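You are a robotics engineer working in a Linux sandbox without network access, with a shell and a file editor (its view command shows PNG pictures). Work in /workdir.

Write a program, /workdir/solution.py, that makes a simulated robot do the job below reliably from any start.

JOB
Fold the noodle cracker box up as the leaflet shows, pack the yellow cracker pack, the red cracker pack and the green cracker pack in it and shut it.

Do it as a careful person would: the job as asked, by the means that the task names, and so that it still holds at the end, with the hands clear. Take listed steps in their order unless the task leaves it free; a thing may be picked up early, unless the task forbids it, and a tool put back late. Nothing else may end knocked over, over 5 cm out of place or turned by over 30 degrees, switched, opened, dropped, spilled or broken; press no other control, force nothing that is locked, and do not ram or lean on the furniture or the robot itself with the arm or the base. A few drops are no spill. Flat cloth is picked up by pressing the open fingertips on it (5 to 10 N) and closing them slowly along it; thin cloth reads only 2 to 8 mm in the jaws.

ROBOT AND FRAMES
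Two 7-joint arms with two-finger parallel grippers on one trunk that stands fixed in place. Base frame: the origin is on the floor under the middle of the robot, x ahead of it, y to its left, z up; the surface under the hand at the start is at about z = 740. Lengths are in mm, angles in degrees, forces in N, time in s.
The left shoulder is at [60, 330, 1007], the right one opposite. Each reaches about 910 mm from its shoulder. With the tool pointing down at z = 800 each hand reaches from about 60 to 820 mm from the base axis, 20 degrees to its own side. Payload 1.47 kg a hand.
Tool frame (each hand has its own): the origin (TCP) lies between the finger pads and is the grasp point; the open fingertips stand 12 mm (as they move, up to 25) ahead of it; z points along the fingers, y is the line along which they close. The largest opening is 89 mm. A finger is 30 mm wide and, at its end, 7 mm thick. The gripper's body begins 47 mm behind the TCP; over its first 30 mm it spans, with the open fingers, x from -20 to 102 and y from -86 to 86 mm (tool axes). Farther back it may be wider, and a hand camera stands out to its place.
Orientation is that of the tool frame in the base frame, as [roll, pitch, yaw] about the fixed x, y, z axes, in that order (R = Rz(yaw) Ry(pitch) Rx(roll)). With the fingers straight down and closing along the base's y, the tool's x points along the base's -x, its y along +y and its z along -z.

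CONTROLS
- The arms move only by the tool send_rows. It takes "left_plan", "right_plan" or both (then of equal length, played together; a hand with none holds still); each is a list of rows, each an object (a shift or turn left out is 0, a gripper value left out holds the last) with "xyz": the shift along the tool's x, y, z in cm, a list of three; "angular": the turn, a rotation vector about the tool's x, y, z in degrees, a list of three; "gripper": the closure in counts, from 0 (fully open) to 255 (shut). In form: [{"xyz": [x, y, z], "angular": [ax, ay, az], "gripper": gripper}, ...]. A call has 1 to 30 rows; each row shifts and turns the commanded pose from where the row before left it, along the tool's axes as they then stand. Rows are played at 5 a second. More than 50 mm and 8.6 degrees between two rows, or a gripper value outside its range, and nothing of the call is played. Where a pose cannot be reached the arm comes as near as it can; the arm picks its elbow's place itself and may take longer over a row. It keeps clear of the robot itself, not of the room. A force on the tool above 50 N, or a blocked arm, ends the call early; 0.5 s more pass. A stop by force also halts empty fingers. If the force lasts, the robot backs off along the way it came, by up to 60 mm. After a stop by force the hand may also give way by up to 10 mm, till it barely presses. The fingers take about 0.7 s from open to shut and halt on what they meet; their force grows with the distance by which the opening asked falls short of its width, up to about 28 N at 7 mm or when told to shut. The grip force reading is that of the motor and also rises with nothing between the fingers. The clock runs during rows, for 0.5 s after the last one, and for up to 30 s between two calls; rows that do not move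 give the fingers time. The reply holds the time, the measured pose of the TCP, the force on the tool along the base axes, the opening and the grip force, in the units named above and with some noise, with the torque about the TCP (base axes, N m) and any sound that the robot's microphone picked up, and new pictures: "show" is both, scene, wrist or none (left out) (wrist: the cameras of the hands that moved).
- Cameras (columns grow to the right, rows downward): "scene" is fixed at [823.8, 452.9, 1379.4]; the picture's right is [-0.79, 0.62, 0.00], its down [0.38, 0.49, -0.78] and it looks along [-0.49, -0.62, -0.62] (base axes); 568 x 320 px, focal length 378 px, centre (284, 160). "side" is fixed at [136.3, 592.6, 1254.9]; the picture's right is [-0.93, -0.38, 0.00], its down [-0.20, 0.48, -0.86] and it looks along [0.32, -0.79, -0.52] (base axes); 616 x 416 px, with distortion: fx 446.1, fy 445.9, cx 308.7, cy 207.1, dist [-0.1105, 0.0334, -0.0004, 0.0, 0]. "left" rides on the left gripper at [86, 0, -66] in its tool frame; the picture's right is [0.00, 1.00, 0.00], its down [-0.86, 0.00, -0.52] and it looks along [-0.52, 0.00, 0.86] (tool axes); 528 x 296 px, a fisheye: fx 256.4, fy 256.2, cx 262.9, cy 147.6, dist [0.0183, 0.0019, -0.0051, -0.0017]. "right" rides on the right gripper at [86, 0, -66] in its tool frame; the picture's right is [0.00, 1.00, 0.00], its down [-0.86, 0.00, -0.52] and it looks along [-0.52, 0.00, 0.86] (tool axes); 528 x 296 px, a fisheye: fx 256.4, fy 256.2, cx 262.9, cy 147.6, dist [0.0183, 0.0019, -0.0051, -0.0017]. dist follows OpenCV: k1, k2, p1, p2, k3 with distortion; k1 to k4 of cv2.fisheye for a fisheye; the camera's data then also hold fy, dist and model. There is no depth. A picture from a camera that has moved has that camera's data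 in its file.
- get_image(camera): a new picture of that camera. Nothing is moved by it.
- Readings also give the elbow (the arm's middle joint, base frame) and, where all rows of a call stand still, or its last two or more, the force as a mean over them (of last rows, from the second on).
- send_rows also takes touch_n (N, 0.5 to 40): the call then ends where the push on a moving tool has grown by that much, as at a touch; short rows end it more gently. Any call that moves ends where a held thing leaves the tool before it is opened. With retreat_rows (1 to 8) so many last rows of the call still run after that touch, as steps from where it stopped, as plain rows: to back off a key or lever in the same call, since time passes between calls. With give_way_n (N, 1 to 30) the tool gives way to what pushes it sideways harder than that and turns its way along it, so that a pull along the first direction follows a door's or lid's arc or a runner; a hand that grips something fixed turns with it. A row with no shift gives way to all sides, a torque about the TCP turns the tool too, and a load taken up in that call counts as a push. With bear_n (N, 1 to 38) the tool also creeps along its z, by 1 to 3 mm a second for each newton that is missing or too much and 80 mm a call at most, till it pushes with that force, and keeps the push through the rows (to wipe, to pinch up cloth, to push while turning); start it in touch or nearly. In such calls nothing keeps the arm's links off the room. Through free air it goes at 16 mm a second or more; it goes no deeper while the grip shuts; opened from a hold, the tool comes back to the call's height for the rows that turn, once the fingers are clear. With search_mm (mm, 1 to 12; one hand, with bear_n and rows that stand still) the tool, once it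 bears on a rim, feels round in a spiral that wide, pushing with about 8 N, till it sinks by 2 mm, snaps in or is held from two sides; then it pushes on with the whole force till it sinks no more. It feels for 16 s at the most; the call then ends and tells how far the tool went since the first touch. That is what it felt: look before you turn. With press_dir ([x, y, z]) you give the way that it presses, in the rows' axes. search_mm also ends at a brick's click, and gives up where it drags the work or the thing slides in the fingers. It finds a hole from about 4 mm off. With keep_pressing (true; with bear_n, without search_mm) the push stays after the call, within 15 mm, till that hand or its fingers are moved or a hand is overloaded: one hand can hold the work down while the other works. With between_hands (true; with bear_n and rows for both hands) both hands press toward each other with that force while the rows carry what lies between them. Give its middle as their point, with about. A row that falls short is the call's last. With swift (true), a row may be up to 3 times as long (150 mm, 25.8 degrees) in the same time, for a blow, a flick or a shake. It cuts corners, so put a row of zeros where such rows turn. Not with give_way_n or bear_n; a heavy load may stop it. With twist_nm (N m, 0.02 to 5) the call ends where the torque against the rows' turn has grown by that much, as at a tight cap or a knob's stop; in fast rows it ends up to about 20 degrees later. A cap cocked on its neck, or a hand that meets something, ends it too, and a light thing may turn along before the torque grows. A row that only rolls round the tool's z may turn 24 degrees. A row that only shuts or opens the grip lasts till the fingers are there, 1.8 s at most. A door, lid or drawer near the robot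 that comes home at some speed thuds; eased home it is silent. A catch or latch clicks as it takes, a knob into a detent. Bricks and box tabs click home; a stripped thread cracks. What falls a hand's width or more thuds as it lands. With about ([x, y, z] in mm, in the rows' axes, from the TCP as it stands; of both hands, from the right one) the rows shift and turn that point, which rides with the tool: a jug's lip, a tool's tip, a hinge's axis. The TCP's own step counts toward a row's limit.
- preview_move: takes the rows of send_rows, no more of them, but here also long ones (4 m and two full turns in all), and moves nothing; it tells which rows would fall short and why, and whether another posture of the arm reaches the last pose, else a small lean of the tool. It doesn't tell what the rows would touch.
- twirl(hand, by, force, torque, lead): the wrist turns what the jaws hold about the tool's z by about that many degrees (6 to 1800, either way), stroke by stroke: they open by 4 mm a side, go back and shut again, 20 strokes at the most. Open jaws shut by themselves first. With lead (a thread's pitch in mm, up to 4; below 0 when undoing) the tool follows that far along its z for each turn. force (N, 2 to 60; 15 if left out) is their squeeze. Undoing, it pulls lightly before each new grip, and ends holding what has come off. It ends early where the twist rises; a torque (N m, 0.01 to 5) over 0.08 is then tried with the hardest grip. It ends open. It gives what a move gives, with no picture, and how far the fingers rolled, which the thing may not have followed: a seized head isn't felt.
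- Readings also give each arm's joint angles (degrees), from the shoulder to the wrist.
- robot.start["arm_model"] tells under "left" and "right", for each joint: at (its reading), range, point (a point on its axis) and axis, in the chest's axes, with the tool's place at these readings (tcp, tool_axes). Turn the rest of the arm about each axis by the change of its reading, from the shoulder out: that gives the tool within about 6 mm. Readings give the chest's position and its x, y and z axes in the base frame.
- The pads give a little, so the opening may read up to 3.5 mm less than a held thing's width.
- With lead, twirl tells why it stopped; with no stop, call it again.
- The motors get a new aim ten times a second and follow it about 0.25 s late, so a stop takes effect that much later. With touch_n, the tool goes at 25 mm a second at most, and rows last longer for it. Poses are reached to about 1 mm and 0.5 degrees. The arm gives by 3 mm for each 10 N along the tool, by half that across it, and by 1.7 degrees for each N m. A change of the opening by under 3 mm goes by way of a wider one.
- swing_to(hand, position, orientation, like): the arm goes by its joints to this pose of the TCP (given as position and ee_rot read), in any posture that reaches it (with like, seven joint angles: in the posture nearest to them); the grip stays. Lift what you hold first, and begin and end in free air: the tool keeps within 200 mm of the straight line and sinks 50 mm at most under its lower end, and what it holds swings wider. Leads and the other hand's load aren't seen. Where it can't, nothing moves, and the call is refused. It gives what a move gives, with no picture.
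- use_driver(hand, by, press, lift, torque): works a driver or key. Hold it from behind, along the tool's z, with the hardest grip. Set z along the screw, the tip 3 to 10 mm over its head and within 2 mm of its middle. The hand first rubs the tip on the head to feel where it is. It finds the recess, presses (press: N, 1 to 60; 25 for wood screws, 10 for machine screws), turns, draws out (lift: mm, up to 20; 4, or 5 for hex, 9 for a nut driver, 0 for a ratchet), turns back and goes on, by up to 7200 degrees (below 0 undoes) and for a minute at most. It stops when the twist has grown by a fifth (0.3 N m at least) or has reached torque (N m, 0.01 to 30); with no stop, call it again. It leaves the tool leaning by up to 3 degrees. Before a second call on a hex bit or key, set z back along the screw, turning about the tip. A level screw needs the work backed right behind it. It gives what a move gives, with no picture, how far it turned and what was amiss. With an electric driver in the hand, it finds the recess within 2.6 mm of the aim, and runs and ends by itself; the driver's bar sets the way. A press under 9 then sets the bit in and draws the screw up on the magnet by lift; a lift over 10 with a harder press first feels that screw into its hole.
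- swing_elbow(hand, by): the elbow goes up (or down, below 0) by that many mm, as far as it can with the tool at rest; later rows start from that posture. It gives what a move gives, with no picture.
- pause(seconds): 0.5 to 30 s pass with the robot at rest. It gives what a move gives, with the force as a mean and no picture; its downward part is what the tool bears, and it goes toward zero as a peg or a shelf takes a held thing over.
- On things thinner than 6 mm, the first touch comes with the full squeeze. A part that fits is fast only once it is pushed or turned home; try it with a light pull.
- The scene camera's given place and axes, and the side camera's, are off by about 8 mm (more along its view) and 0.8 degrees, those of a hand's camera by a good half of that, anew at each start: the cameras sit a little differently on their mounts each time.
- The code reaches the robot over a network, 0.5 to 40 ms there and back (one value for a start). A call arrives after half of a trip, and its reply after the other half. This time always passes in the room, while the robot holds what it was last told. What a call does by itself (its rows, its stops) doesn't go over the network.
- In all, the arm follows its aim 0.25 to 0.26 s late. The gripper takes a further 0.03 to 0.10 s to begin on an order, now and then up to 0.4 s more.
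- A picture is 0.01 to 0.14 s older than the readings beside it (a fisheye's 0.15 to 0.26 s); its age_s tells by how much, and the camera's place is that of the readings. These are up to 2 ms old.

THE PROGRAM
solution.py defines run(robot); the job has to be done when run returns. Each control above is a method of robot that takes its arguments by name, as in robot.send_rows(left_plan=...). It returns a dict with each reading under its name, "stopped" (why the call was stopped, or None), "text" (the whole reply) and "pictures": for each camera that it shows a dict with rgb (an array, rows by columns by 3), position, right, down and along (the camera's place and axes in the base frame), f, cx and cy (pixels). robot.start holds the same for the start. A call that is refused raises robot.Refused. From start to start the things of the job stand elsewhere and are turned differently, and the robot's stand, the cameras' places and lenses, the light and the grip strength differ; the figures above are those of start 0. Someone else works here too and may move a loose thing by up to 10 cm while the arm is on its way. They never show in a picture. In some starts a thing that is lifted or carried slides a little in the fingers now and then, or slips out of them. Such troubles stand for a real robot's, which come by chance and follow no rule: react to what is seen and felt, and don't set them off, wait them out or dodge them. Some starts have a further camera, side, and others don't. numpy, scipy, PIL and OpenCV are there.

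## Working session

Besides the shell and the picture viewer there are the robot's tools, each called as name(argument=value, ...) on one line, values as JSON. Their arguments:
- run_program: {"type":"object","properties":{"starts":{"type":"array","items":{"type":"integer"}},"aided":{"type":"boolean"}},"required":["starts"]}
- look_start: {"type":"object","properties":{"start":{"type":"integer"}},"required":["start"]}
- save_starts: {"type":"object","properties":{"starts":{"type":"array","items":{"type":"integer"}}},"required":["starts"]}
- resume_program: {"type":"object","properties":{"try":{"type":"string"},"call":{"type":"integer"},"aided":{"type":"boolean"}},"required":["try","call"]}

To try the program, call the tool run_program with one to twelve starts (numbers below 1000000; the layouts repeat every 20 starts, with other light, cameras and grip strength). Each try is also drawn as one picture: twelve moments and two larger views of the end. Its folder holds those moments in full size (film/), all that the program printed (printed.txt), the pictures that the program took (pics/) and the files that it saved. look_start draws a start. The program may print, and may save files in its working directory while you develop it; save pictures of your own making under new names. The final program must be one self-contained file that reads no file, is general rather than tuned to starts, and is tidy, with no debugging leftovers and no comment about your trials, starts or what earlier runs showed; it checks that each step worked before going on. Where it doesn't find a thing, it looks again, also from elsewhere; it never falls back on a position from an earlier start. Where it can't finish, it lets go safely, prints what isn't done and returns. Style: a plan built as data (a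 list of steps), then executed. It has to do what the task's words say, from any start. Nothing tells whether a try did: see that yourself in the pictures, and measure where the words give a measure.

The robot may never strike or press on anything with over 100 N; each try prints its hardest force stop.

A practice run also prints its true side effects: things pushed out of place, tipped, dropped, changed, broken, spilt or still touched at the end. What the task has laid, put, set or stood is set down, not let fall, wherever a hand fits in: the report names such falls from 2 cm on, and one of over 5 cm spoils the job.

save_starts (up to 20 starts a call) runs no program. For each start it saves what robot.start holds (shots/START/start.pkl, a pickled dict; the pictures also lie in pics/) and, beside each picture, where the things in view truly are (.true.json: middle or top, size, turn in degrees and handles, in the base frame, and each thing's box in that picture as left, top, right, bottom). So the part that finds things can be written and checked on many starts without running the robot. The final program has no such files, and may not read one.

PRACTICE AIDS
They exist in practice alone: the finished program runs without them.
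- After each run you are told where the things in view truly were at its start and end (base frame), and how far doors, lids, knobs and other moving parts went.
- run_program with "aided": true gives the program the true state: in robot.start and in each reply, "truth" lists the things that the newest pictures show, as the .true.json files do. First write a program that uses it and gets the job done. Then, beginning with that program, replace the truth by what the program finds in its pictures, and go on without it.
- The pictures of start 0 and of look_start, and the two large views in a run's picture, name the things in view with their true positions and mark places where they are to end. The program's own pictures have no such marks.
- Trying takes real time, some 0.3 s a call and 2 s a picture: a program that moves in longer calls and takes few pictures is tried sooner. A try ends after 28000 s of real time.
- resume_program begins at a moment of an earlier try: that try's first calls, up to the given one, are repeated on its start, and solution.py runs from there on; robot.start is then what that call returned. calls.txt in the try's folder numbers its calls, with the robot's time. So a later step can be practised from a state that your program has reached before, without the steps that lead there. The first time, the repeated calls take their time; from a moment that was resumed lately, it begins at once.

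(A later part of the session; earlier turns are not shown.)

View /workdir/runs/078_start276/film.png

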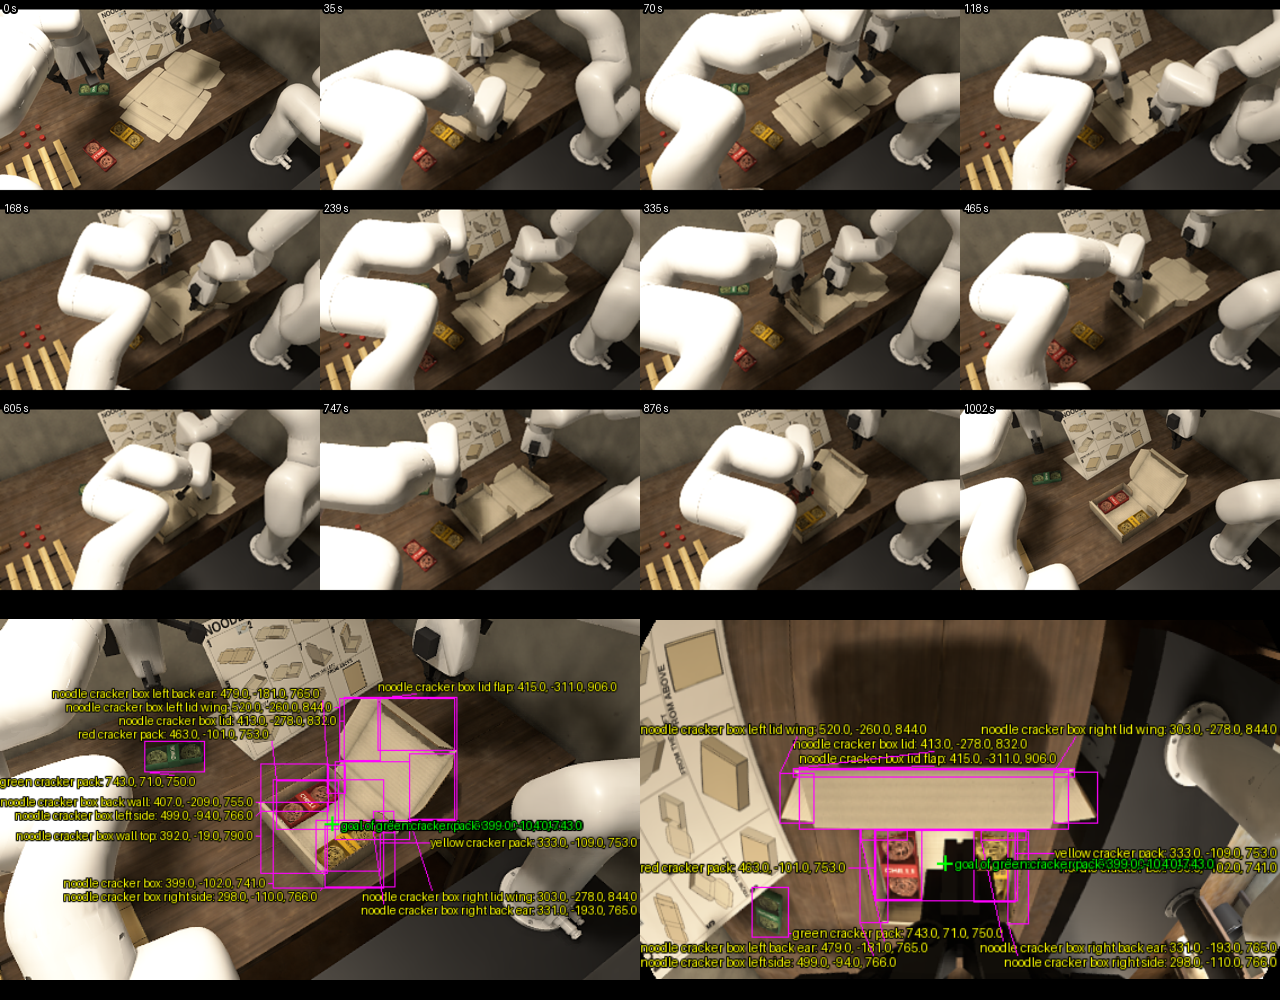

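```bash
cd /workdir; ls src; wc -l src/*; cat mk.sh; tail -90 runs/078_start276/calls.txt | cut -c1-220; ls runs/078_start276/pics | tail -20
```

```text
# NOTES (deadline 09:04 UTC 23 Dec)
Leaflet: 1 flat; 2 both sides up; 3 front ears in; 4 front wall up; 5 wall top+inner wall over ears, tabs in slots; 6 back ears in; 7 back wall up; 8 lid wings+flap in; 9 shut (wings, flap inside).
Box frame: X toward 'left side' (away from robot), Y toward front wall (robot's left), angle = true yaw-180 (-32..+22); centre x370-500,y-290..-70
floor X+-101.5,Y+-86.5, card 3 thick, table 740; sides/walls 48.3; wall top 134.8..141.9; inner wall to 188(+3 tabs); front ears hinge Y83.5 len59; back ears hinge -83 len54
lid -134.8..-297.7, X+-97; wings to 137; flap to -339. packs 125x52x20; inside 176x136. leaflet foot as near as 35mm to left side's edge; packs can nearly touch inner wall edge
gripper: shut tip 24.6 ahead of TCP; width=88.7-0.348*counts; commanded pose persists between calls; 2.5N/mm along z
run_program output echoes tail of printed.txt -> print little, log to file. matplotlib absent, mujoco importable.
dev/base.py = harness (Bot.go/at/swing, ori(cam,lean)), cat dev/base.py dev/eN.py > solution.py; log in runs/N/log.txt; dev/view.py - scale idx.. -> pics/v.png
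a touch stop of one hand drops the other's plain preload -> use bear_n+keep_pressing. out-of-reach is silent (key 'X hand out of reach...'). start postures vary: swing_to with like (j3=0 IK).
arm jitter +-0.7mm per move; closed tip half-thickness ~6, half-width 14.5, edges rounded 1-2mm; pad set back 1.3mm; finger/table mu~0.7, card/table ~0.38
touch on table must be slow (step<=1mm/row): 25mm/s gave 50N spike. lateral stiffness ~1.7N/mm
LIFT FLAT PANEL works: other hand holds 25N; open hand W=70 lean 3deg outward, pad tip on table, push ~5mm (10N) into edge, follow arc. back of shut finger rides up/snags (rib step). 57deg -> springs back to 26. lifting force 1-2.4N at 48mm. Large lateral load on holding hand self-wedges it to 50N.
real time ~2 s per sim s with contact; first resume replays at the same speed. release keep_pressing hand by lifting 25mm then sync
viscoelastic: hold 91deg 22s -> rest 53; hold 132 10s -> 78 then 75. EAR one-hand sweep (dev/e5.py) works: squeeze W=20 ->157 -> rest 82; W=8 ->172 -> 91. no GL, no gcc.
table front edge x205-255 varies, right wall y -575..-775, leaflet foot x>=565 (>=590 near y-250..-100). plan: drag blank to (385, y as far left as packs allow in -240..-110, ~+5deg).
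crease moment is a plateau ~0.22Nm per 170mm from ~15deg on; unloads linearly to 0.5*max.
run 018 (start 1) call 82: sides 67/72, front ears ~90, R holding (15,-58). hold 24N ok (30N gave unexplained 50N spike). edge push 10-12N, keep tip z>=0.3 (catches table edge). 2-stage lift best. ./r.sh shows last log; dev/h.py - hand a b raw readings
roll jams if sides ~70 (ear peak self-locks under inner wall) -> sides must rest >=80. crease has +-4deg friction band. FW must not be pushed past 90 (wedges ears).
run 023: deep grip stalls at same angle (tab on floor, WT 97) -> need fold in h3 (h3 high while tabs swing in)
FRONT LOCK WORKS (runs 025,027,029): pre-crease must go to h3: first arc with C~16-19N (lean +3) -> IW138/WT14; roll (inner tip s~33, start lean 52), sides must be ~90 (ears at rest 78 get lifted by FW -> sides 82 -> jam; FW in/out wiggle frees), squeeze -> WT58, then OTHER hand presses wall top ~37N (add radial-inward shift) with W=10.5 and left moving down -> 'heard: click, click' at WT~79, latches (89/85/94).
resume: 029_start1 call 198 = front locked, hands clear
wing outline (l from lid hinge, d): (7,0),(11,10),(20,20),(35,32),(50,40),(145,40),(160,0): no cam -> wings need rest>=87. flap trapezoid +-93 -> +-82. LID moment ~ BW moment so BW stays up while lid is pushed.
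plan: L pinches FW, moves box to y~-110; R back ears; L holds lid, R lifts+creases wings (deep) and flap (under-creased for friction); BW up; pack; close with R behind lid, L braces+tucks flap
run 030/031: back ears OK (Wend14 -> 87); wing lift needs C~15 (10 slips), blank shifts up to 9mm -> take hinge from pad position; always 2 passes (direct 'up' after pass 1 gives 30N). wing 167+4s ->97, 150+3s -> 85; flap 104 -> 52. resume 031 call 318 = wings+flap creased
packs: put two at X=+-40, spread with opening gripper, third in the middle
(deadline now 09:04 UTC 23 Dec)
flap 172+4s -> rest 100; wing 159+3s -> 93. reverse bending >14deg loses set. 033 call 340 = wings 93/97 + flap 100, flat. Pushing the lid corner with virgin BW folds LID only (BW 16). -> raise BW by pinching the near wing.
wing pinch raise works (e21; BW rest 36). box shoots away if unbraced at phi=65 -> L must press on front wall's top corner all the way. 036 call 360 = BW creased, R behind lid, L pinching
a_geom.py
b_model.py
c_vision.py
d_arms.py
e_hinge.py
f_job.py
g_plan.py
  100 src/a_geom.py
  115 src/b_model.py
  360 src/c_vision.py
  264 src/d_arms.py
  139 src/e_hinge.py
  746 src/f_job.py
   62 src/g_plan.py
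 1786 total
#!/bin/bash
# ./mk.sh            final build;   ./mk.sh dev CRUTCH LAST ATTEMPTS [RESUME]
cd /workdir; python3 - "$@" <<'P'
import sys,glob
s='\n'.join(open(f).read().rstrip('\n')+'\n' for f in sorted(glob.glob('src/*.py')))
a=sys.argv[1:]
if a: s+=f"\nCRUTCH, LAST, ATTEMPTS, RESUME = {a[1]}, {a[2]}, {a[3]}, '{a[4] if len(a)>4 else ''}'\n"+open('dev/wrap.py').read()
open('solution.py','w').write(s); compile(s,'solution.py','exec'); print(len(s.splitlines()),'lines')
P
646 884.3 s get_image
647 885.6 s send_rows
648 886.3 s send_rows
649 888.9 s send_rows
650 891.0 s send_rows
651 891.8 s send_rows
652 891.8 s get_image
653 894.1 s send_rows
654 895.6 s send_rows
655 895.6 s get_image
656 897.0 s send_rows
657 897.7 s send_rows
658 898.9 s send_rows
659 901.4 s send_rows
660 902.7 s send_rows
661 903.6 s send_rows
662 903.6 s get_image
663 905.0 s send_rows
664 908.0 s send_rows
665 909.3 s send_rows
666 910.8 s send_rows
667 911.5 s send_rows
668 911.5 s get_image
669 913.9 s send_rows
670 916.1 s send_rows
671 916.8 s send_rows
672 917.5 s send_rows
673 917.6 s get_image
674 918.9 s send_rows
675 918.9 s get_image
676 919.9 s send_rows
677 920.6 s send_rows
678 922.8 s send_rows
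679 923.9 s send_rows
680 924.6 s send_rows
681 926.1 s send_rows
682 927.2 s send_rows
683 929.0 s send_rows
684 929.7 s send_rows
685 933.4 s send_rows
686 935.5 s send_rows
687 936.2 s send_rows
688 937.8 s send_rows
689 937.8 s get_image
690 940.5 s send_rows
691 941.7 s send_rows
692 943.2 s send_rows
693 943.2 s get_image
694 945.5 s send_rows
695 947.8 s send_rows
696 948.5 s send_rows
697 949.2 s send_rows
698 949.2 s get_image
699 950.5 s send_rows
700 951.3 s send_rows
701 952.2 s send_rows
702 953.5 s send_rows
703 954.8 s send_rows
704 955.5 s send_rows
705 959.2 s send_rows
706 961.2 s send_rows
707 962.7 s send_rows
708 962.7 s get_image
709 965.4 s send_rows
710 966.6 s send_rows
711 968.1 s send_rows
712 968.1 s get_image
713 970.5 s send_rows
714 971.5 s swing_elbow
715 973.6 s send_rows
716 974.6 s send_rows
717 975.3 s send_rows
718 977.1 s send_rows
719 978.4 s send_rows
720 982.9 s send_rows
721 984.7 s send_rows
722 986.2 s send_rows
723 986.2 s get_image
724 989.3 s send_rows
725 990.4 s send_rows
726 991.1 s send_rows
727 992.6 s send_rows
728 992.6 s get_image
729 995.0 s send_rows
730 996.1 s swing_elbow
731 997.9 s send_rows
732 998.7 s send_rows
733 999.5 s send_rows
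734 1000.7 s send_rows
735 1001.9 s send_rows
724_left.json
724_left.png
729_left.json
729_left.png
731_left.json
731_left.png
746_left.json
746_left.png
750_left.json
750_left.png
755_left.json
755_left.png
765_left.json
765_left.png
769_left.json
769_left.png
781_left.json
781_left.png
786_left.json
786_left.png
```

```bash
cd /workdir; cat src/a_geom.py src/d_arms.py src/g_plan.py
```

```text
"""Fold a FEFCO 0426 box from its flat blank, pack three cracker packs and shut it.

The job is the list PLAN at the end of this file.  The hand cameras find the box by fitting
a jointed model of its panels to the edges in their pictures, which also tells the folds' angles.

Lengths are in mm, angles in degrees, forces in N.  Most places are given in
the box frame: origin under the middle of the floor panel, on the table; Y
toward the front wall, X toward the far side wall, Z up.
"""
import re
from collections import namedtuple
from contextlib import suppress

import cv2
import numpy as np
from scipy.spatial.transform import Rotation


class Trouble(Exception):
    """A step did not work."""


class OutOfReach(Trouble):
    """An arm has stopped short of a pose."""


def check(condition, complaint):
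    if not condition:
        raise Trouble(complaint)


# --------------------------------------------------------------- geometry

def vec(*values):
    return np.array(values, float)


X, Y, Z = np.eye(3)


def unit(v):
    return v / np.maximum(np.linalg.norm(v, axis=-1, keepdims=True), 1e-9)


def sin(a):
    return np.sin(np.radians(a))


def cos(a):
    return np.cos(np.radians(a))


def wrap(a, period=360):
    return (a + period / 2) % period - period / 2


def bearing(v):
    return np.degrees(np.arctan2(v[1], v[0]))


def turn(rotvec):
    return Rotation.from_rotvec(rotvec, degrees=True).as_matrix()


def rotvec(matrix):
    return Rotation.from_matrix(matrix).as_rotvec(degrees=True)


def ori(camera, lean=(0, 0)):
    """Fingers down, the hand's camera toward this azimuth, its body leaning this way."""
    return turn([-lean[1], lean[0], 0]) @ turn(Z * camera) @ np.diag([1., -1, -1])


def azimuth_and_lean(axes):
    """The inverse of ori."""
    up = -axes[:, 2]
    lean = unit(up[:2]) * np.degrees(np.arccos(min(up[2], 1)))
    return bearing(turn([-lean[1], lean[0], 0]).T @ axes[:, 0]), lean


class Frame:
    """A place on the table with a heading."""

    def __init__(self, x, y, z, heading):
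        self.origin, self.heading, self.axes = vec(x, y, z), heading, turn(Z * heading)

    def to_base(self, points):
        return self.origin + np.asarray(points, float) @ self.axes.T

    def from_base(self, points):
        return (np.asarray(points, float) - self.origin) @ self.axes

    def moved(self, dx, dy, dz, turned):
        return Frame(*(self.origin + (dx, dy, dz)), self.heading + turned)

    def gap(self, other):
        """How far a point of the box may lie from its place in the other frame."""
        turned = np.radians(abs(wrap(self.heading - other.heading)))
        return np.linalg.norm((self.origin - other.origin)[:2]) + 130 * turned


# --------------------------------------------------------------- the arms

HANDS = ('left', 'right')
OTHER = {'left': 'right', 'right': 'left'}
SHOULDER = {'left': vec(60, 330, 0), 'right': vec(60, -330, 0)}
TABLE = 740

Pose = namedtuple('Pose', 'tip axes width')     # tip: midway between the fingertips


def down(x, y, z, camera, width=0, lean=(0, 0)):
    return Pose(vec(x, y, z), ori(camera, lean), width)


def shifted(pose, shift):
    return pose._replace(tip=pose.tip + shift)


def at_height(pose, height):
    return pose._replace(tip=vec(*pose.tip[:2], height))


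def at_least(pose, height):
    """The pose, raised till the lowest corner of its fingers is this high."""
    lowest = pose.tip[2] - abs(pose.axes[2, :2]) @ (14.5, pose.width / 2 + 5)
    return shifted(pose, Z * max(height - lowest, 0))


def pad_pose(point, axes, width, facing):
    """The pose in which the finger whose pad faces this way ends at the point."""
    across = axes[:, 1] * np.sign(axes[:, 1] @ facing)
    return Pose(point + across * width / 2, axes, width)


def finger_length(width):
    """How far the fingertips stand ahead of the TCP."""
    return np.sqrt(55 ** 2 - (width / 2 - 8.5) ** 2) - 29.8


def tcp(pose):
    return pose.tip - pose.axes[:, 2] * finger_length(pose.width)


def outward(hand, pose):
    """The bearing of the wrist from the shoulder; the camera cannot turn through its opposite."""
    return bearing(pose.tip - pose.axes[:, 2] * 270 - SHOULDER[hand])


def coordinates(hand, pose):
    """A pose as numbers between which the hand can go straight."""
    camera, lean = azimuth_and_lean(pose.axes)
    middle = outward(hand, pose)
    return np.r_[pose.tip, middle + wrap(camera - middle), pose.width, lean]


def stretched(hand, pose):
    """The pose, leaned where a raised hand would swing the upper arm out behind the shoulder."""
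    least = np.interp(pose.tip[2] - TABLE, (45, 60, 100, 180, 240), (212, 228, 260, 290, 300))
    wrist = (pose.tip - pose.axes[:, 2] * 270 - SHOULDER[hand]) * (1, 1, 0)
    lean = np.degrees(max(least - np.linalg.norm(wrist), 0) / 270)
    return pose._replace(axes=turn(np.cross(Z, unit(wrist)) * lean) @ pose.axes)


def rows_at_once(goals):
    """How many rows to send in one call; long turns in the air are split, as they swing the elbows."""
    spins = np.cumsum([max(abs(rotvec(a[hand].axes.T @ b[hand].axes)[2]) * (b[hand].tip[2] > TABLE + 90)
                           for hand in b) for a, b in zip(goals, goals[1:])])
    return min(30, len(spins), int(np.searchsorted(spins, 60)) + 1)


def counts(width):
    """The gripper's closure for this opening."""
    return int(np.clip(round((88.7 - width) / 0.348), 0, 255))


def rows_through(poses, asked):
    """Rows from pose to pose, and the opening last asked for.

    The opening changes in steps, since a small change would go by way of a wider one.
    """
    rows = []
    for before, after in zip(poses, poses[1:]):
        rows.append({'xyz': (before.axes.T @ (tcp(after) - tcp(before)) / 10).tolist(),
                     'angular': rotvec(before.axes.T @ after.axes).tolist()})
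        if abs(after.width - asked) > 3.2 and not 0.01 < abs(after.width - poses[-1].width) <= 3.2:
            asked = after.width
            rows[-1]['gripper'] = counts(asked)
    return rows, asked


class Arms:
    """Moves the hands.  It takes and gives poses and forces in its frame, which is the box's."""

    def __init__(self, robot):
        self.robot, self.reply, self.heard = robot, robot.start, ''
        self.frame = Frame(0, 0, TABLE, 0)
        self.aim = {hand: self.measured(hand, self.width(hand)) for hand in HANDS}
        self.asked = dict.fromkeys(HANDS, np.inf)

    def call(self, control, **arguments):
        try:
            self.reply = getattr(self.robot, control)(**arguments)
        except self.robot.Refused as refusal:
            raise Trouble(f'the robot refused a move: {refusal}') from None
        self.heard += self.reply.get('heard') or ''

    def to_base(self, pose):
        return Pose(self.frame.to_base(pose.tip), self.frame.axes @ pose.axes, pose.width)

    def from_base(self, pose):
        return Pose(self.frame.from_base(pose.tip), self.frame.axes.T @ pose.axes, pose.width)

    def width(self, hand):
        return self.reply[f'{hand}_grip_width']

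    def measured(self, hand, width):
        axes = Rotation.from_euler('xyz', self.reply[f'{hand}_ee_rot'], degrees=True).as_matrix()
        return Pose(self.reply[f'{hand}_position'] + axes[:, 2] * finger_length(width), axes, width)

    def actual(self, hand):
        return self.from_base(self.measured(hand, self.width(hand)))

    def aimed(self, hand):
        return self.from_base(self.aim[hand])

    def force(self, hand):
        return self.reply.get(f'{hand}_mean force', self.reply[f'{hand}_wrist_force']) @ self.frame.axes

    def pressing(self, hand):
        return f'{hand}_still pressing with' in self.reply

    def resync(self, *hands):
        """Take the measured pose as the one from which the next rows start."""
        for hand in hands:
            self.aim[hand] = self.measured(hand, self.aim[hand].width)

    def catch_up(self, *hands):
        """Resync hands in free air, once they have caught up with their aim."""
        if any(np.linalg.norm(self.actual(hand).tip - self.aimed(hand).tip) > 3 for hand in hands):
            self.call('send_rows', **{f'{hand}_plan': [{}] for hand in hands})
        self.resync(*hands)

    def subdivide(self, goals, step, sweep):
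        last, poses = self.aim, []
        for goal in goals:
            ends = {hand: (coordinates(hand, last[hand]), coordinates(hand, goal[hand])) for hand in goal}
            rows = max(max(np.linalg.norm(b[:3] - a[:3]) / step,
                           (abs(b[3] - a[3]) + np.linalg.norm(b[5:] - a[5:])) / sweep)
                       for a, b in ends.values())
            count = max(1, int(np.ceil(rows - 1e-3)))
            for part in np.arange(1, count + 1) / count:
                between = {hand: a + (b - a) * part for hand, (a, b) in ends.items()}
                poses.append({hand: down(*c[:5], c[5:]) for hand, c in between.items()})
            last = goal
        return poses

    def move(self, ways, step=40, sweep=8, settle=0, touch=None, carrying=False):
        """Take each hand through its poses, all in step; False if a touch ended the move."""
        goals = [dict(zip(ways, map(self.to_base, poses))) for poses in zip(*ways.values())]
        goals += goals[-1:] * settle
        for _ in range(20):
            for _ in range(2):
                goals = self.subdivide([{hand: stretched(hand, goal[hand]) for hand in ways}
                                        for goal in goals], step, sweep)
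            plans, count = {}, rows_at_once([self.aim] + goals)
            for hand in ways:
                plans[f'{hand}_plan'], self.asked[hand] = rows_through(
                    [self.aim[hand]] + [goal[hand] for goal in goals[:count]], self.asked[hand])
            self.call('send_rows', **plans, **({'touch_n': touch} if touch else {}))
            stop = self.reply['stopped'] or ''
            row = re.search(r'row (\d+)', stop)
            played = min(int(row.group(1)), count) if row else count
            self.aim.update(goals[played - 1])
            short = any('out of reach' in key for key in self.reply)
            if stop or short:
                self.resync(*ways)
                self.asked.update(dict.fromkeys(ways, np.inf))
            if 'as was asked' in stop:
                return False
            check(not stop or ('held thing' in stop and not carrying), stop)
            if short:
                raise OutOfReach('a pose is out of reach')
            for hand in ways:
                if self.aim[hand].tip[2] > TABLE + 90:
                    self.raise_elbow(hand)
            goals = goals[played - bool(stop):]
            if not goals:
                return True
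        raise Trouble('a move does not come to its end')

    def go(self, hand, *poses, **options):
        return self.move({hand: poses}, **options)

    def reach(self, hand, *poses, **options):
        """Go through free air, and correct what the last pose is off by."""
        self.go(hand, *poses, settle=1, **options)
        self.catch_up(hand)
        self.go(hand, poses[-1])

    def rise(self, hand, height):
        pose = self.aimed(hand)
        if pose.tip[2] < height - 5:
            self.go(hand, at_height(pose, height))
            self.catch_up(hand)

    def travel(self, hand, goal, height, settle=0):
        """Rise to this height, cross over, and come down at the goal."""
        self.rise(hand, height)
        over = [at_height(goal, height)] if goal.tip[2] < height else []
        self.go(hand, *over, goal, settle=settle)
        self.catch_up(hand)

    def grip(self, hand, width, settle=2):
        self.go(hand, self.aimed(hand)._replace(width=width), settle=settle)

    def swing(self, hand, pose, joints):
        self.grip(hand, pose.width, settle=0)
        pose = self.to_base(pose)
        angles = Rotation.from_matrix(pose.axes).as_euler('xyz', degrees=True)
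        self.call('swing_to', hand=hand, position=tcp(pose).tolist(), orientation=angles.tolist(),
                  like=joints)
        self.resync(hand)

    def raise_elbow(self, hand, inside=130, outside=60):
        """Bring an elbow that has drifted sideways back over its arm, away from the walls."""
        across = outward(hand, self.aim[hand]) + 90 * np.sign(SHOULDER[hand][1])
        aside = (self.reply[f'{hand}_elbow'] - SHOULDER[hand]) @ vec(cos(across), sin(across), 0)
        if not -inside < aside < outside:
            self.call('swing_elbow', hand=hand, by=300)

    def keep_pressing(self, hand, force):
        """Press straight down and stay so; the arm is drawn in by what the load bends it out."""
        pose = self.aim[hand]
        inward = -unit((pose.tip - SHOULDER[hand]) * (1, 1, 0))
        draw = {'xyz': (pose.axes.T @ inward * force * 0.0028).tolist()}
        self.call('send_rows', **{f'{hand}_plan': [{}] * 2 + [draw] * 5 + [{}] * 3},
                  bear_n=force, keep_pressing=True, press_dir=(-pose.axes[2]).tolist())
        self.resync(hand)

    def drag(self, hand, force, shift):
        """Bear on something with the fingertips and draw it along."""
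        count = int(np.linalg.norm(shift) / 2) + 1
        step = {'xyz': (self.aimed(hand).axes.T @ shift / 10 / count).tolist()}
        self.call('send_rows', **{f'{hand}_plan': [{}] * 5 + [step] * count + [{}] * 2}, bear_n=force)
        self.resync(hand)

    def pause(self, seconds):
        if seconds:
            self.call('pause', seconds=seconds)

    def view(self, hand, mount):
        """A picture from this hand's camera, with balls that cover what the hands hide."""
        picture = self.robot.get_image(camera=hand)['pictures'][hand]
        blobs = []
        for which in HANDS:
            pose = self.measured(which, self.width(which))
            balls = [((0, sign * (pose.width / 2 + y), -z), radius) for sign in (1, -1)
                     for y, z, radius in ((4, 8, 18), (8, 28, 22), (12, 55, 28))]
            balls.append(((0, 0, -98), 45))
            if which != hand:
                balls += [((86, 0, -103), 42), ((0, 0, -163), 65), ((0, 0, -243), 75), ((0, 0, -323), 90)]
            blobs += [(pose.tip + pose.axes @ centre, radius) for centre, radius in balls]
        return View(hand, picture, blobs, mount)

# --------------------------------------------------------------- the plan

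PLAN = [
    ('find the blank and the packs', Job.survey),
    ('slide the blank to where both hands reach it', Job.place_blank),
    ('calibrate the hand cameras', Job.calibrate),
    ('fold up the near side', Job.fold_panel, 'near side'),
    ('fold up the far side', Job.fold_panel, 'far side'),
    ('turn in the far front ear', Job.fold_ear, 'far front ear'),
    ('turn in the near front ear', Job.fold_ear, 'near front ear'),
    ('crease the inner wall', Job.fold_panel, 'inner wall'),
    ('raise the front wall', Job.raise_front_wall),
    ('fold the inner wall over the ears and lock its tabs', Job.lock_front_wall),
    ('press the front wall firm', Job.firm_front_wall),
    ('move the box to where both hands reach the lid', Job.make_room_for_lid),
    ('turn in the near back ear', Job.fold_ear, 'near back ear'),
    ('turn in the far back ear', Job.fold_ear, 'far back ear'),
    ('crease the far wing', Job.fold_panel, 'far wing'),
    ('crease the near wing', Job.fold_panel, 'near wing'),
    ('crease the flap', Job.fold_panel, 'flap'),
    ('raise the back wall and the lid', Job.raise_back_wall),
    ('pack the yellow pack', Job.put_pack, 'yellow', -40),
    ('pack the red pack', Job.put_pack, 'red', 40),
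    ('make room between them', Job.spread_packs, 'yellow', 'red'),
    ('pack the green pack', Job.put_pack, 'green', 0),
    ('draw the packs together', Job.arrange_packs, 'green', 'yellow', 'red'),
    ('move the box to where both hands reach the wings', Job.bring_box_forward),
    ('shut the lid with its wings and flap inside', Job.shut_lid),
    ('press the front wall firm again', Job.firm_front_wall),
    ('see that the box has stayed shut', Job.see_shut),
]
ATTEMPTS = 4


def attempt(job, goal, action, *arguments):
    """Do one step; after a trouble, let go, find the box again and start the step anew."""
    for tries in range(ATTEMPTS):
        try:
            if tries and job.station:
                job.find_box_again()
            if job.displaced(30):
                job.move_box()
            action(job, *arguments)
            return True
        except Trouble as trouble:
            print(f'Could not {goal}: {trouble}.')
    return False


def run(robot):
    job, steps = Job(robot), list(PLAN)
    while steps and attempt(job, *steps[0]):
        steps.pop(0)
    try:
        job.let_go()
    except Trouble as trouble:
        print(f'Could not raise the hands: {trouble}.')
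    if steps:
        print('Not done: ' + '; '.join(step[0] for step in steps) + '.')
    else:
        print('The box is packed and shut.')
```

```bash
cd /workdir; sed -n 1,400p src/f_job.py
```

```text
# --------------------------------------------------------------- the job

# Places of the middle of the box at which both hands reach what they have to: x, heading.
WORK_X, WORK_HEADING = 385, 5
SHUTTING_PLACE = (372, 58)
PACK_Y, PACK_PITCH = -2, 55     # where the packs are to lie in the box

SURVEY = {
    'left': (down(300, 210, 310, 180), [27, -41, 0, 134, 0, 87, -153]),
    'right': (down(290, -200, 310, 180), [29, -42, 0, 135, 0, 87, -150]),
}
PACK_LOOKOUTS = [(300, 210, 310, 180), (430, 130, 290, 180), (420, 150, 290, 0), (440, 0, 290, -90)]
BLANK_LOOKOUTS = [(290, -200, 310, 180), (380, -260, 300, 180), (400, -300, 300, -90)]
CALIBRATION = {
    'right': [down(0, -120, 190, 90), down(50, -110, 190, 0),
              down(10, -170, 170, -70), down(-60, -150, 210, -140)],
    'left': [down(-80, 30, 210, -170), down(-30, 20, 200, -90),
             down(30, 50, 170, 0), down(-30, 60, 170, 80)],
}
OVER_BLANK = CALIBRATION['right'][0]
TOP_LOOKOUT = down(-90, 10, 170, 170, 88)
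LID_LOOKOUT, LID_LOOKOUT_JOINTS = down(-70, -110, 240, 160, 88), [28, -31, 0, 141, 0, 70, -135]
OPEN_LID = {'back wall': 33, 'lid': 21, 'near wing': 52, 'far wing': 52}
LOCKED_FRONT = {'near side': 90.5, 'far side': 90, 'near front ear': 90, 'far front ear': 90,
                'front wall': 89.5, 'wall top': 79, 'inner wall': 100}


def side_of(name):
    return -1 if name.startswith('near') else 1


def front_pad(y, z, lean, width):
    """The left hand astride the front wall, the end of its outer pad at y and z."""
    return pad_pose(vec(40, y, z), ori(0, (0, lean)), width, -Y)


def on_lid(back_wall, lid, along, inside):
    """The point so far along the lid and so far off its inner face, at these folds."""
    slope = back_wall + lid
    return vec(0, -FRONT_Y - WALL * cos(back_wall) - along * cos(slope) + inside * sin(slope),
               CARD / 2 + WALL * sin(back_wall) + along * sin(slope) + inside * cos(slope))


class Job:
    """What is known of the box and the packs, and the steps that work on them."""

    def __init__(self, robot):
        self.arms = Arms(robot)
        self.mounts = dict.fromkeys(HANDS)
        self.folds = dict.fromkeys(PANELS, 0.0)
        self.loose = set()      # the folds that may change by themselves
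        self.station = None     # where the box ought to be
        self.holding = None     # how a hand holds the box now
        self.locked = False
        self.headroom = 100
        self.packs = {}
        self.board = [BOARD_COLOUR] * 10    # the board's colours as the left camera has shown them

    # ---- looking

    def view(self, hand):
        """A picture; the left camera, which looks for the packs, has its colours balanced on the blank."""
        view = self.arms.view(hand, self.mounts[hand])
        if hand == 'left':
            if not any(self.folds.values()):
                self.board.extend(board_colours(view, self.arms.frame))
            view.gains = BOARD_COLOUR / np.median(self.board, axis=0)
        return view

    def in_base(self, x, y, height, camera):
        return self.arms.from_base(down(x, y, self.arms.frame.origin[2] + height, camera))

    def find_box(self, hand, lookout, *unsure):
        """Find the box anew, and the folds it is unsure of; a surprise is looked at from higher up."""
        self.loose.update(unsure)
        seen = None
        for higher in (0, 50, 100):
            with suppress(OutOfReach):
                self.arms.travel(hand, shifted(lookout, Z * higher), self.headroom, settle=1)
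            fit = measure_box(self.view(hand), self.arms.frame, self.folds, sorted(self.loose), unsure)
            if fit.share < (0.5 if higher == 100 and not seen else 0.6) or fit.count < 40:
                continue
            moved, self.arms.frame, seen = fit.frame.gap(self.arms.frame), fit.frame, fit.folds
            if moved < 16 and all(abs(seen[name] - self.folds[name]) < 16 for name in unsure):
                break
        check(seen, 'the box is not to be seen')
        self.folds.update({fold: seen[fold] for name in unsure for fold in other_folds(name)[0]})

    def find_box_again(self):
        """Take the hands clear and look for the box, with the left camera once it is calibrated."""
        self.clear_hands()
        if self.mounts['left'] is None:
            self.find_box('right', OVER_BLANK)
        else:
            self.find_box('left', down(30, 80, 190, 0, 60), *self.loose & {'lid'})

    def look(self, hand, lookout, *unsure):
        self.find_box(hand, lookout, *unsure)
        check(not self.displaced(45), 'the box has been moved')

    def displaced(self, limit):
        """Whether the box is off its station; once the lid is down it may stay where it is."""
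        return self.station and self.slope() < 110 and self.arms.frame.gap(self.station) > limit

    def check_fold(self, name, least):
        check(self.folds[name] >= least, f'the {name} stands at {self.folds[name]:.0f} degrees only')

    def slope(self):
        return self.folds['back wall'] + self.folds['lid']

    def look_around(self, hand, lookouts):
        views = []
        for lookout in lookouts:
            self.arms.travel(hand, lookout, self.headroom, settle=1)
            views.append(self.view(hand))
        return views

    def fit_mounts(self, views, least):
        """The flat blank, seen from several sides, tells how each camera sits on its hand."""
        mounts = dict.fromkeys(HANDS)
        fit = fit_box(views, self.arms.frame, self.folds, {}, mounts, (14, 9, 6, 4, 2.5, 2.5, 2))
        check(fit.share > least, 'the pictures of the blank do not agree')
        self.mounts, self.arms.frame = mounts, fit.frame

    def search_packs(self, colours):
        """Look over the whole table, from one lookout after the other."""
        missing = list(colours)
        for lookout in PACK_LOOKOUTS:
            self.arms.travel('left', self.in_base(*lookout), 250, settle=1)
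            view = self.view('left')
            for colour in list(missing):
                place = find_pack(view, colour, vec(450, 80, self.arms.frame.origin[2]), 330)
                if place:
                    self.packs[colour] = place
                    missing.remove(colour)
            if not missing:
                return
        raise Trouble(f'the {missing[0]} pack is not to be seen')

    def see_pack(self, view, colour, reach):
        """Find a pack anew at or near its last place, on the table or in the box."""
        place, share = fit_pack(view, colour, self.packs[colour])
        if share < 0.85:
            place = find_pack(view, colour, self.packs[colour].origin, reach) or (share > 0.68 and place)
        if place:
            floor = CARD * self.in_box(place) - self.arms.frame.from_base(place.origin)[2]
            self.packs[colour] = fit_pack(view, colour, place.moved(0, 0, floor, 0))[0]
        return bool(place)

    def in_box(self, pack):
        return np.all(abs(self.arms.frame.from_base(pack.origin)[:2]) < (SIDE_X, FRONT_Y))

    # ---- holding

    def withdraw(self, hand):
        """Open a hand that pinches and raise it; False if the arm cannot rise from there."""
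        arms = self.arms
        if 1.5 < arms.width(hand) < 26 and arms.aimed(hand).tip[2] < self.headroom:
            arms.grip(hand, 28)
        try:
            arms.rise(hand, arms.aimed(hand).tip[2] + 30 * arms.pressing(hand))
            arms.rise(hand, self.headroom)
        except Trouble:
            return False
        return True

    def let_go(self):
        """Raise both hands, the pressing one last; one that is hemmed in goes toward its shoulder."""
        arms, self.holding = self.arms, None
        hands = sorted(('right', 'left'), key=arms.pressing)
        for hand in [hand for hand in hands if not self.withdraw(hand)]:
            if not self.withdraw(hand):
                pose = arms.aimed(hand)
                home = unit((arms.frame.from_base(SHOULDER[hand]) - pose.tip) * (1, 1, 0))
                arms.go(hand, shifted(pose, 50 * home))
                check(self.withdraw(hand), f'the {hand} hand cannot rise')

    def lower(self, hand, pose, complaint, touch=8):
        """Go down to the pose, unless the fingers meet something on the way."""
        arms = self.arms
        check(arms.go(hand, pose, touch=touch) or arms.actual(hand).tip[2] < pose.tip[2] + 2.5, complaint)

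    def clear_hands(self):
        """Take the hands apart, and only then turn them."""
        self.let_go()
        ways = {}
        for hand, x, y, camera in (('left', 0, 130, 0), ('right', -20, -220, -90)):
            cameras = azimuth_and_lean(self.arms.aimed(hand).axes)[0], camera
            ways[hand] = [down(x, y, max(150, self.headroom), c) for c in cameras]
        self.arms.move(ways)
        self.arms.catch_up(*HANDS)

    def hold_down(self, hold, lookout, *unsure):
        """Have one hand press the board to the table while the other looks from its lookout."""
        arms, hand = self.arms, hold.hand
        if self.holding != hold or not arms.pressing(hand):
            self.clear_hands()
            arms.travel(OTHER[hand], lookout, self.headroom)
            pose = at_least(down(hold.x, hold.y, 0, hold.camera, 0, hold.lean), CARD + 5)
            arms.travel(hand, at_height(pose, 65), self.headroom)
            self.lower(hand, pose, 'something is in the way of the holding hand')
            arms.reach(hand, pose)
            arms.keep_pressing(hand, 24)
            self.holding = hold
        self.look(OTHER[hand], lookout, *unsure)
        check(arms.pressing(hand) and np.linalg.norm(arms.actual(hand).tip[:2] - hold[1:3]) < 16,
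              'the holding hand is not in its place')

    def pinch_front(self, x=0, lean=0):
        """Have the left hand hold the box by its finished front wall."""
        if self.holding == x:
            return
        self.clear_hands()
        self.find_box('left', down(x + 30, 110, 135, 0, 30))
        pose = down(x, 83, 27 if self.headroom > 200 else 18, 0, 28, (lean, 0))
        self.arms.reach('left', at_height(pose, 62))
        self.lower('left', pose, 'the fingers do not fit over the front wall')
        self.arms.grip('left', 6.5, settle=3)
        self.arms.resync('left')
        check(7.3 < self.arms.width('left') < 15, 'the front wall is not in the fingers')
        self.holding = x

    def pinch_side(self, name):
        """Have the left hand hold a side wall, which sets it upright."""
        pose = down(side_of(name) * SIDE_X, 30, 14, 90, 44)
        self.arms.travel('left', at_height(pose, 62), self.headroom)
        self.lower('left', pose, f'the fingers do not fit over the {name}')
        self.arms.go('left', pose._replace(width=20), pose._replace(width=0), settle=4)
        check(self.arms.width('left') > 1.5, f'the {name} is not in the fingers')

    # ---- moving the box

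    def move_box(self):
        """Bring the box to its station."""
        for _ in range(3):
            if self.arms.frame.gap(self.station) < 12:
                return
            if self.locked:
                self.pinch_front()
                self.carry_box()
            elif self.folds['near side'] > 60:
                self.clear_hands()
                self.pinch_side('near side')
                self.carry_box()
            else:
                self.slide_blank()
        check(self.arms.frame.gap(self.station) < 25, 'the box cannot be brought to its place')

    def slide_blank(self):
        """Catch the flat blank by two notches in its outline, and slide it along the table.

        The right hand feels for the table.  The left one hovers: its notch may lie beyond the edge.
        """
        arms, heights = self.arms, dict.fromkeys(HANDS, 3.0)

        def notches(gap, lift=0):
            return {'left': [down(-113 - gap, 149.7 + gap, heights['left'] + lift, 0)],
                    'right': [down(127 + 2 * gap, -154.2 - gap, heights['right'] + lift, 126.6)]}

        self.let_go()
        arms.move(notches(6, self.headroom))
        arms.move(notches(6, 6), step=25, settle=1)
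        arms.catch_up(*HANDS)
        for _ in range(8):
            arms.move(notches(6), step=2)
            missing, table = 4 - arms.force('right')[2], arms.actual('right').tip[2]
            above = arms.actual('left').tip[2] - table - 0.2 - max(arms.force('left')[2] - 1, 0) / 2.2
            if missing < 1.5 and abs(above) < 0.6:
                break
            heights['right'] -= missing / 2.2
            heights['left'] -= above + missing / 2.2 * (missing > 3)
            check(max(arms.force(hand)[2] for hand in HANDS) < 14, 'a finger stands on the blank')
        check(missing < 1.5 and abs(table) < 2, 'the fingertips do not find the table')
        arms.move(notches(-1.5), step=4)
        start = arms.frame
        shift, turned = self.station.origin - start.origin, wrap(self.station.heading - start.heading)
        ways = {hand: [] for hand in HANDS}
        for part in np.linspace(0, 1, 7)[1:]:
            arms.frame = start.moved(*shift[:2] * part, 0, turned * part)
            for hand, (pose,) in notches(-1.5).items():
                ways[hand].append(arms.to_base(pose))
        arms.move({hand: map(arms.from_base, way) for hand, way in ways.items()}, step=10, sweep=2.5)
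        arms.move(notches(1, 4), step=4)
        arms.move(notches(1, self.headroom))
        arms.catch_up(*HANDS)
        arms.travel('left', down(0, 130, 150, 0), self.headroom)
        self.find_box('right', OVER_BLANK)

    def carry_box(self):
        """Take the box to its station with the left hand, which pinches a wall."""
        pose, self.arms.frame = self.arms.aimed('left'), Frame(
            *self.station.origin[:2], self.arms.frame.origin[2], self.station.heading)
        self.arms.go('left', pose, step=15, sweep=3)
        self.let_go()
        self.find_box('left', down(30, 110, 135, 0, 30))

    def free_y(self, front):
        """How far to the left the box may stand with this much room before the packs."""
        axes = Frame(WORK_X, 0, 0, WORK_HEADING)
        rim = [(x, y, 0) for x in np.linspace(-62, 62, 9) for y in (-26, 26)]
        points = axes.from_base(np.vstack([pack.to_base(rim) for pack in self.packs.values()]))
        return min(points[abs(points[:, 0]) < 125, 1], default=1000) - front

    def set_station(self, x, y):
        self.station = Frame(x, y, self.arms.frame.origin[2], WORK_HEADING)
        self.move_box()

    # ---- the steps

    def find_blank(self):
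        self.arms.frame = Frame(0, 0, TABLE, 0)
        for hand, (pose, joints) in SURVEY.items():
            self.arms.swing(hand, pose, joints)
        for lookout in BLANK_LOOKOUTS:
            self.arms.travel('right', self.in_base(*lookout), 250, settle=1)
            view = self.view('right')
            frame = search_box(view, Frame(430, -180, TABLE, 0), self.folds, 240, range(0, 360, 6))
            fit = measure_box(view, frame, self.folds, (), ())
            if fit.share > 0.5 and fit.count > 100:
                self.arms.frame = Frame(*fit.frame.origin, wrap(fit.frame.heading))
                return
        raise Trouble('the blank is not to be seen')

    def survey(self):
        """Find the blank, look at it from three sides to know its place well, and find the packs."""
        self.find_blank()
        lookouts = CALIBRATION['right'][1], OVER_BLANK, self.in_base(*BLANK_LOOKOUTS[0])
        self.fit_mounts(self.look_around('right', lookouts), 0.55)
        self.search_packs(PACK_COLOURS)

    def place_blank(self):
        self.set_station(WORK_X, np.clip(self.free_y(226), -240, -100))

    def calibrate(self):
        views = []
        self.arms.travel('left', down(0, 130, 150, 0), self.headroom)
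        for hand, lookouts in CALIBRATION.items():
            views += self.look_around(hand, lookouts)
            self.clear_hands()
        self.fit_mounts(views, 0.75)

    def fold_panel(self, name):
        """Lift a panel that lies on the table, and crease it."""
        lift, hinge = LIFTS[name], Hinge(self.arms, name)
        lookout = down(*(hinge.point + hinge.out * 25)[:2], 125, lift.camera, 70)
        self.hold_down(lift.hold, lookout, *self.loose & {name})
        angle = self.folds[name] if self.folds[name] > 20 else 0
        for _ in range(3):
            if angle <= 6:
                self.folds[name] = angle = hinge.pry()
                self.hold_down(lift.hold, lookout)
        self.loose.add(name)
        check(angle > 6, f'the {name} does not come up')
        hinge.stand_up(angle)
        hinge.fold_over()
        ears = [ear for ear, panel in PANELS.items() if panel.parent == name]
        if ears:
            hinge.lean_out()
        hinge.leave()
        self.folds[name] = lift.rest
        self.folds.update(dict.fromkeys(ears, -35))
        self.loose.update(ears)
        self.look(hinge.hand, lookout, name)
        self.check_fold(name, lift.least)

    def fold_ear(self, name):
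        """One finger backs the side wall while the other sweeps the ear round and squeezes it."""
        sign, end = side_of(name), PANELS[name].out
        hand, lookout = 'left' if end[1] > 0 else 'right', down(sign * 105, end[1] * 140, 125, 0, 60)
        if hand == 'left':
            self.hold_down(FLOOR_HOLD, lookout)
        else:
            self.pinch_front()
            self.look(hand, lookout)
        side, backing = PANELS[name].parent, vec(sign * SIDE_X, 0, CARD / 2) + end * (EAR_Y - 25)

        def pose(angle, width, height, gap=0, upright=False):
            wall, tilt = (91, 0) if upright else (np.clip(self.folds[side], 80, 92), 4)
            up, inward = vec(sign * cos(wall), 0, sin(wall)), vec(-sign * sin(wall), 0, cos(wall))
            pad = backing - inward * (2 + gap + 15 * cos(angle) + 9 * max(-sin(angle), 0)) + up * height
            across = end * cos(angle) + (inward * cos(tilt) + up * sin(tilt)) * sin(angle)
            axes = ori(sign * end[1] * angle, (sign * (90 - wall + tilt), 0))
            return at_least(Pose(pad + across * width / 2, axes, width), 3)

        self.arms.reach(hand, pose(-50, 58, 85, 7), pose(-50, 58, 60, 7))
        self.loose.add(name)
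        swept = self.arms.go(hand, pose(-50, 58, 12, 7), pose(-25, 56, 10, 4), pose(0, 57, 8),
                             pose(20, 58, 8), pose(45, 56, 8), pose(70, 44, 14), step=12, touch=8)
        check(swept, f'the {name} jams')
        self.arms.go(hand, pose(90, 14, 20, -1, True), step=12, settle=3)
        self.arms.go(hand, pose(90, 18, 40, 1, True), pose(90, 18, 85, 1, True), step=20)
        self.folds.update({name: 88, side: max(self.folds[side], 89)})
        self.look(hand, lookout, name)
        self.check_fold(name, 72)

    def raise_front_wall(self):
        """Pull the front wall up by the inner wall, which stands on it like a handle."""
        lookout = down(20, 150, 125, 0, 60)
        self.hold_down(FLOOR_HOLD, lookout)
```

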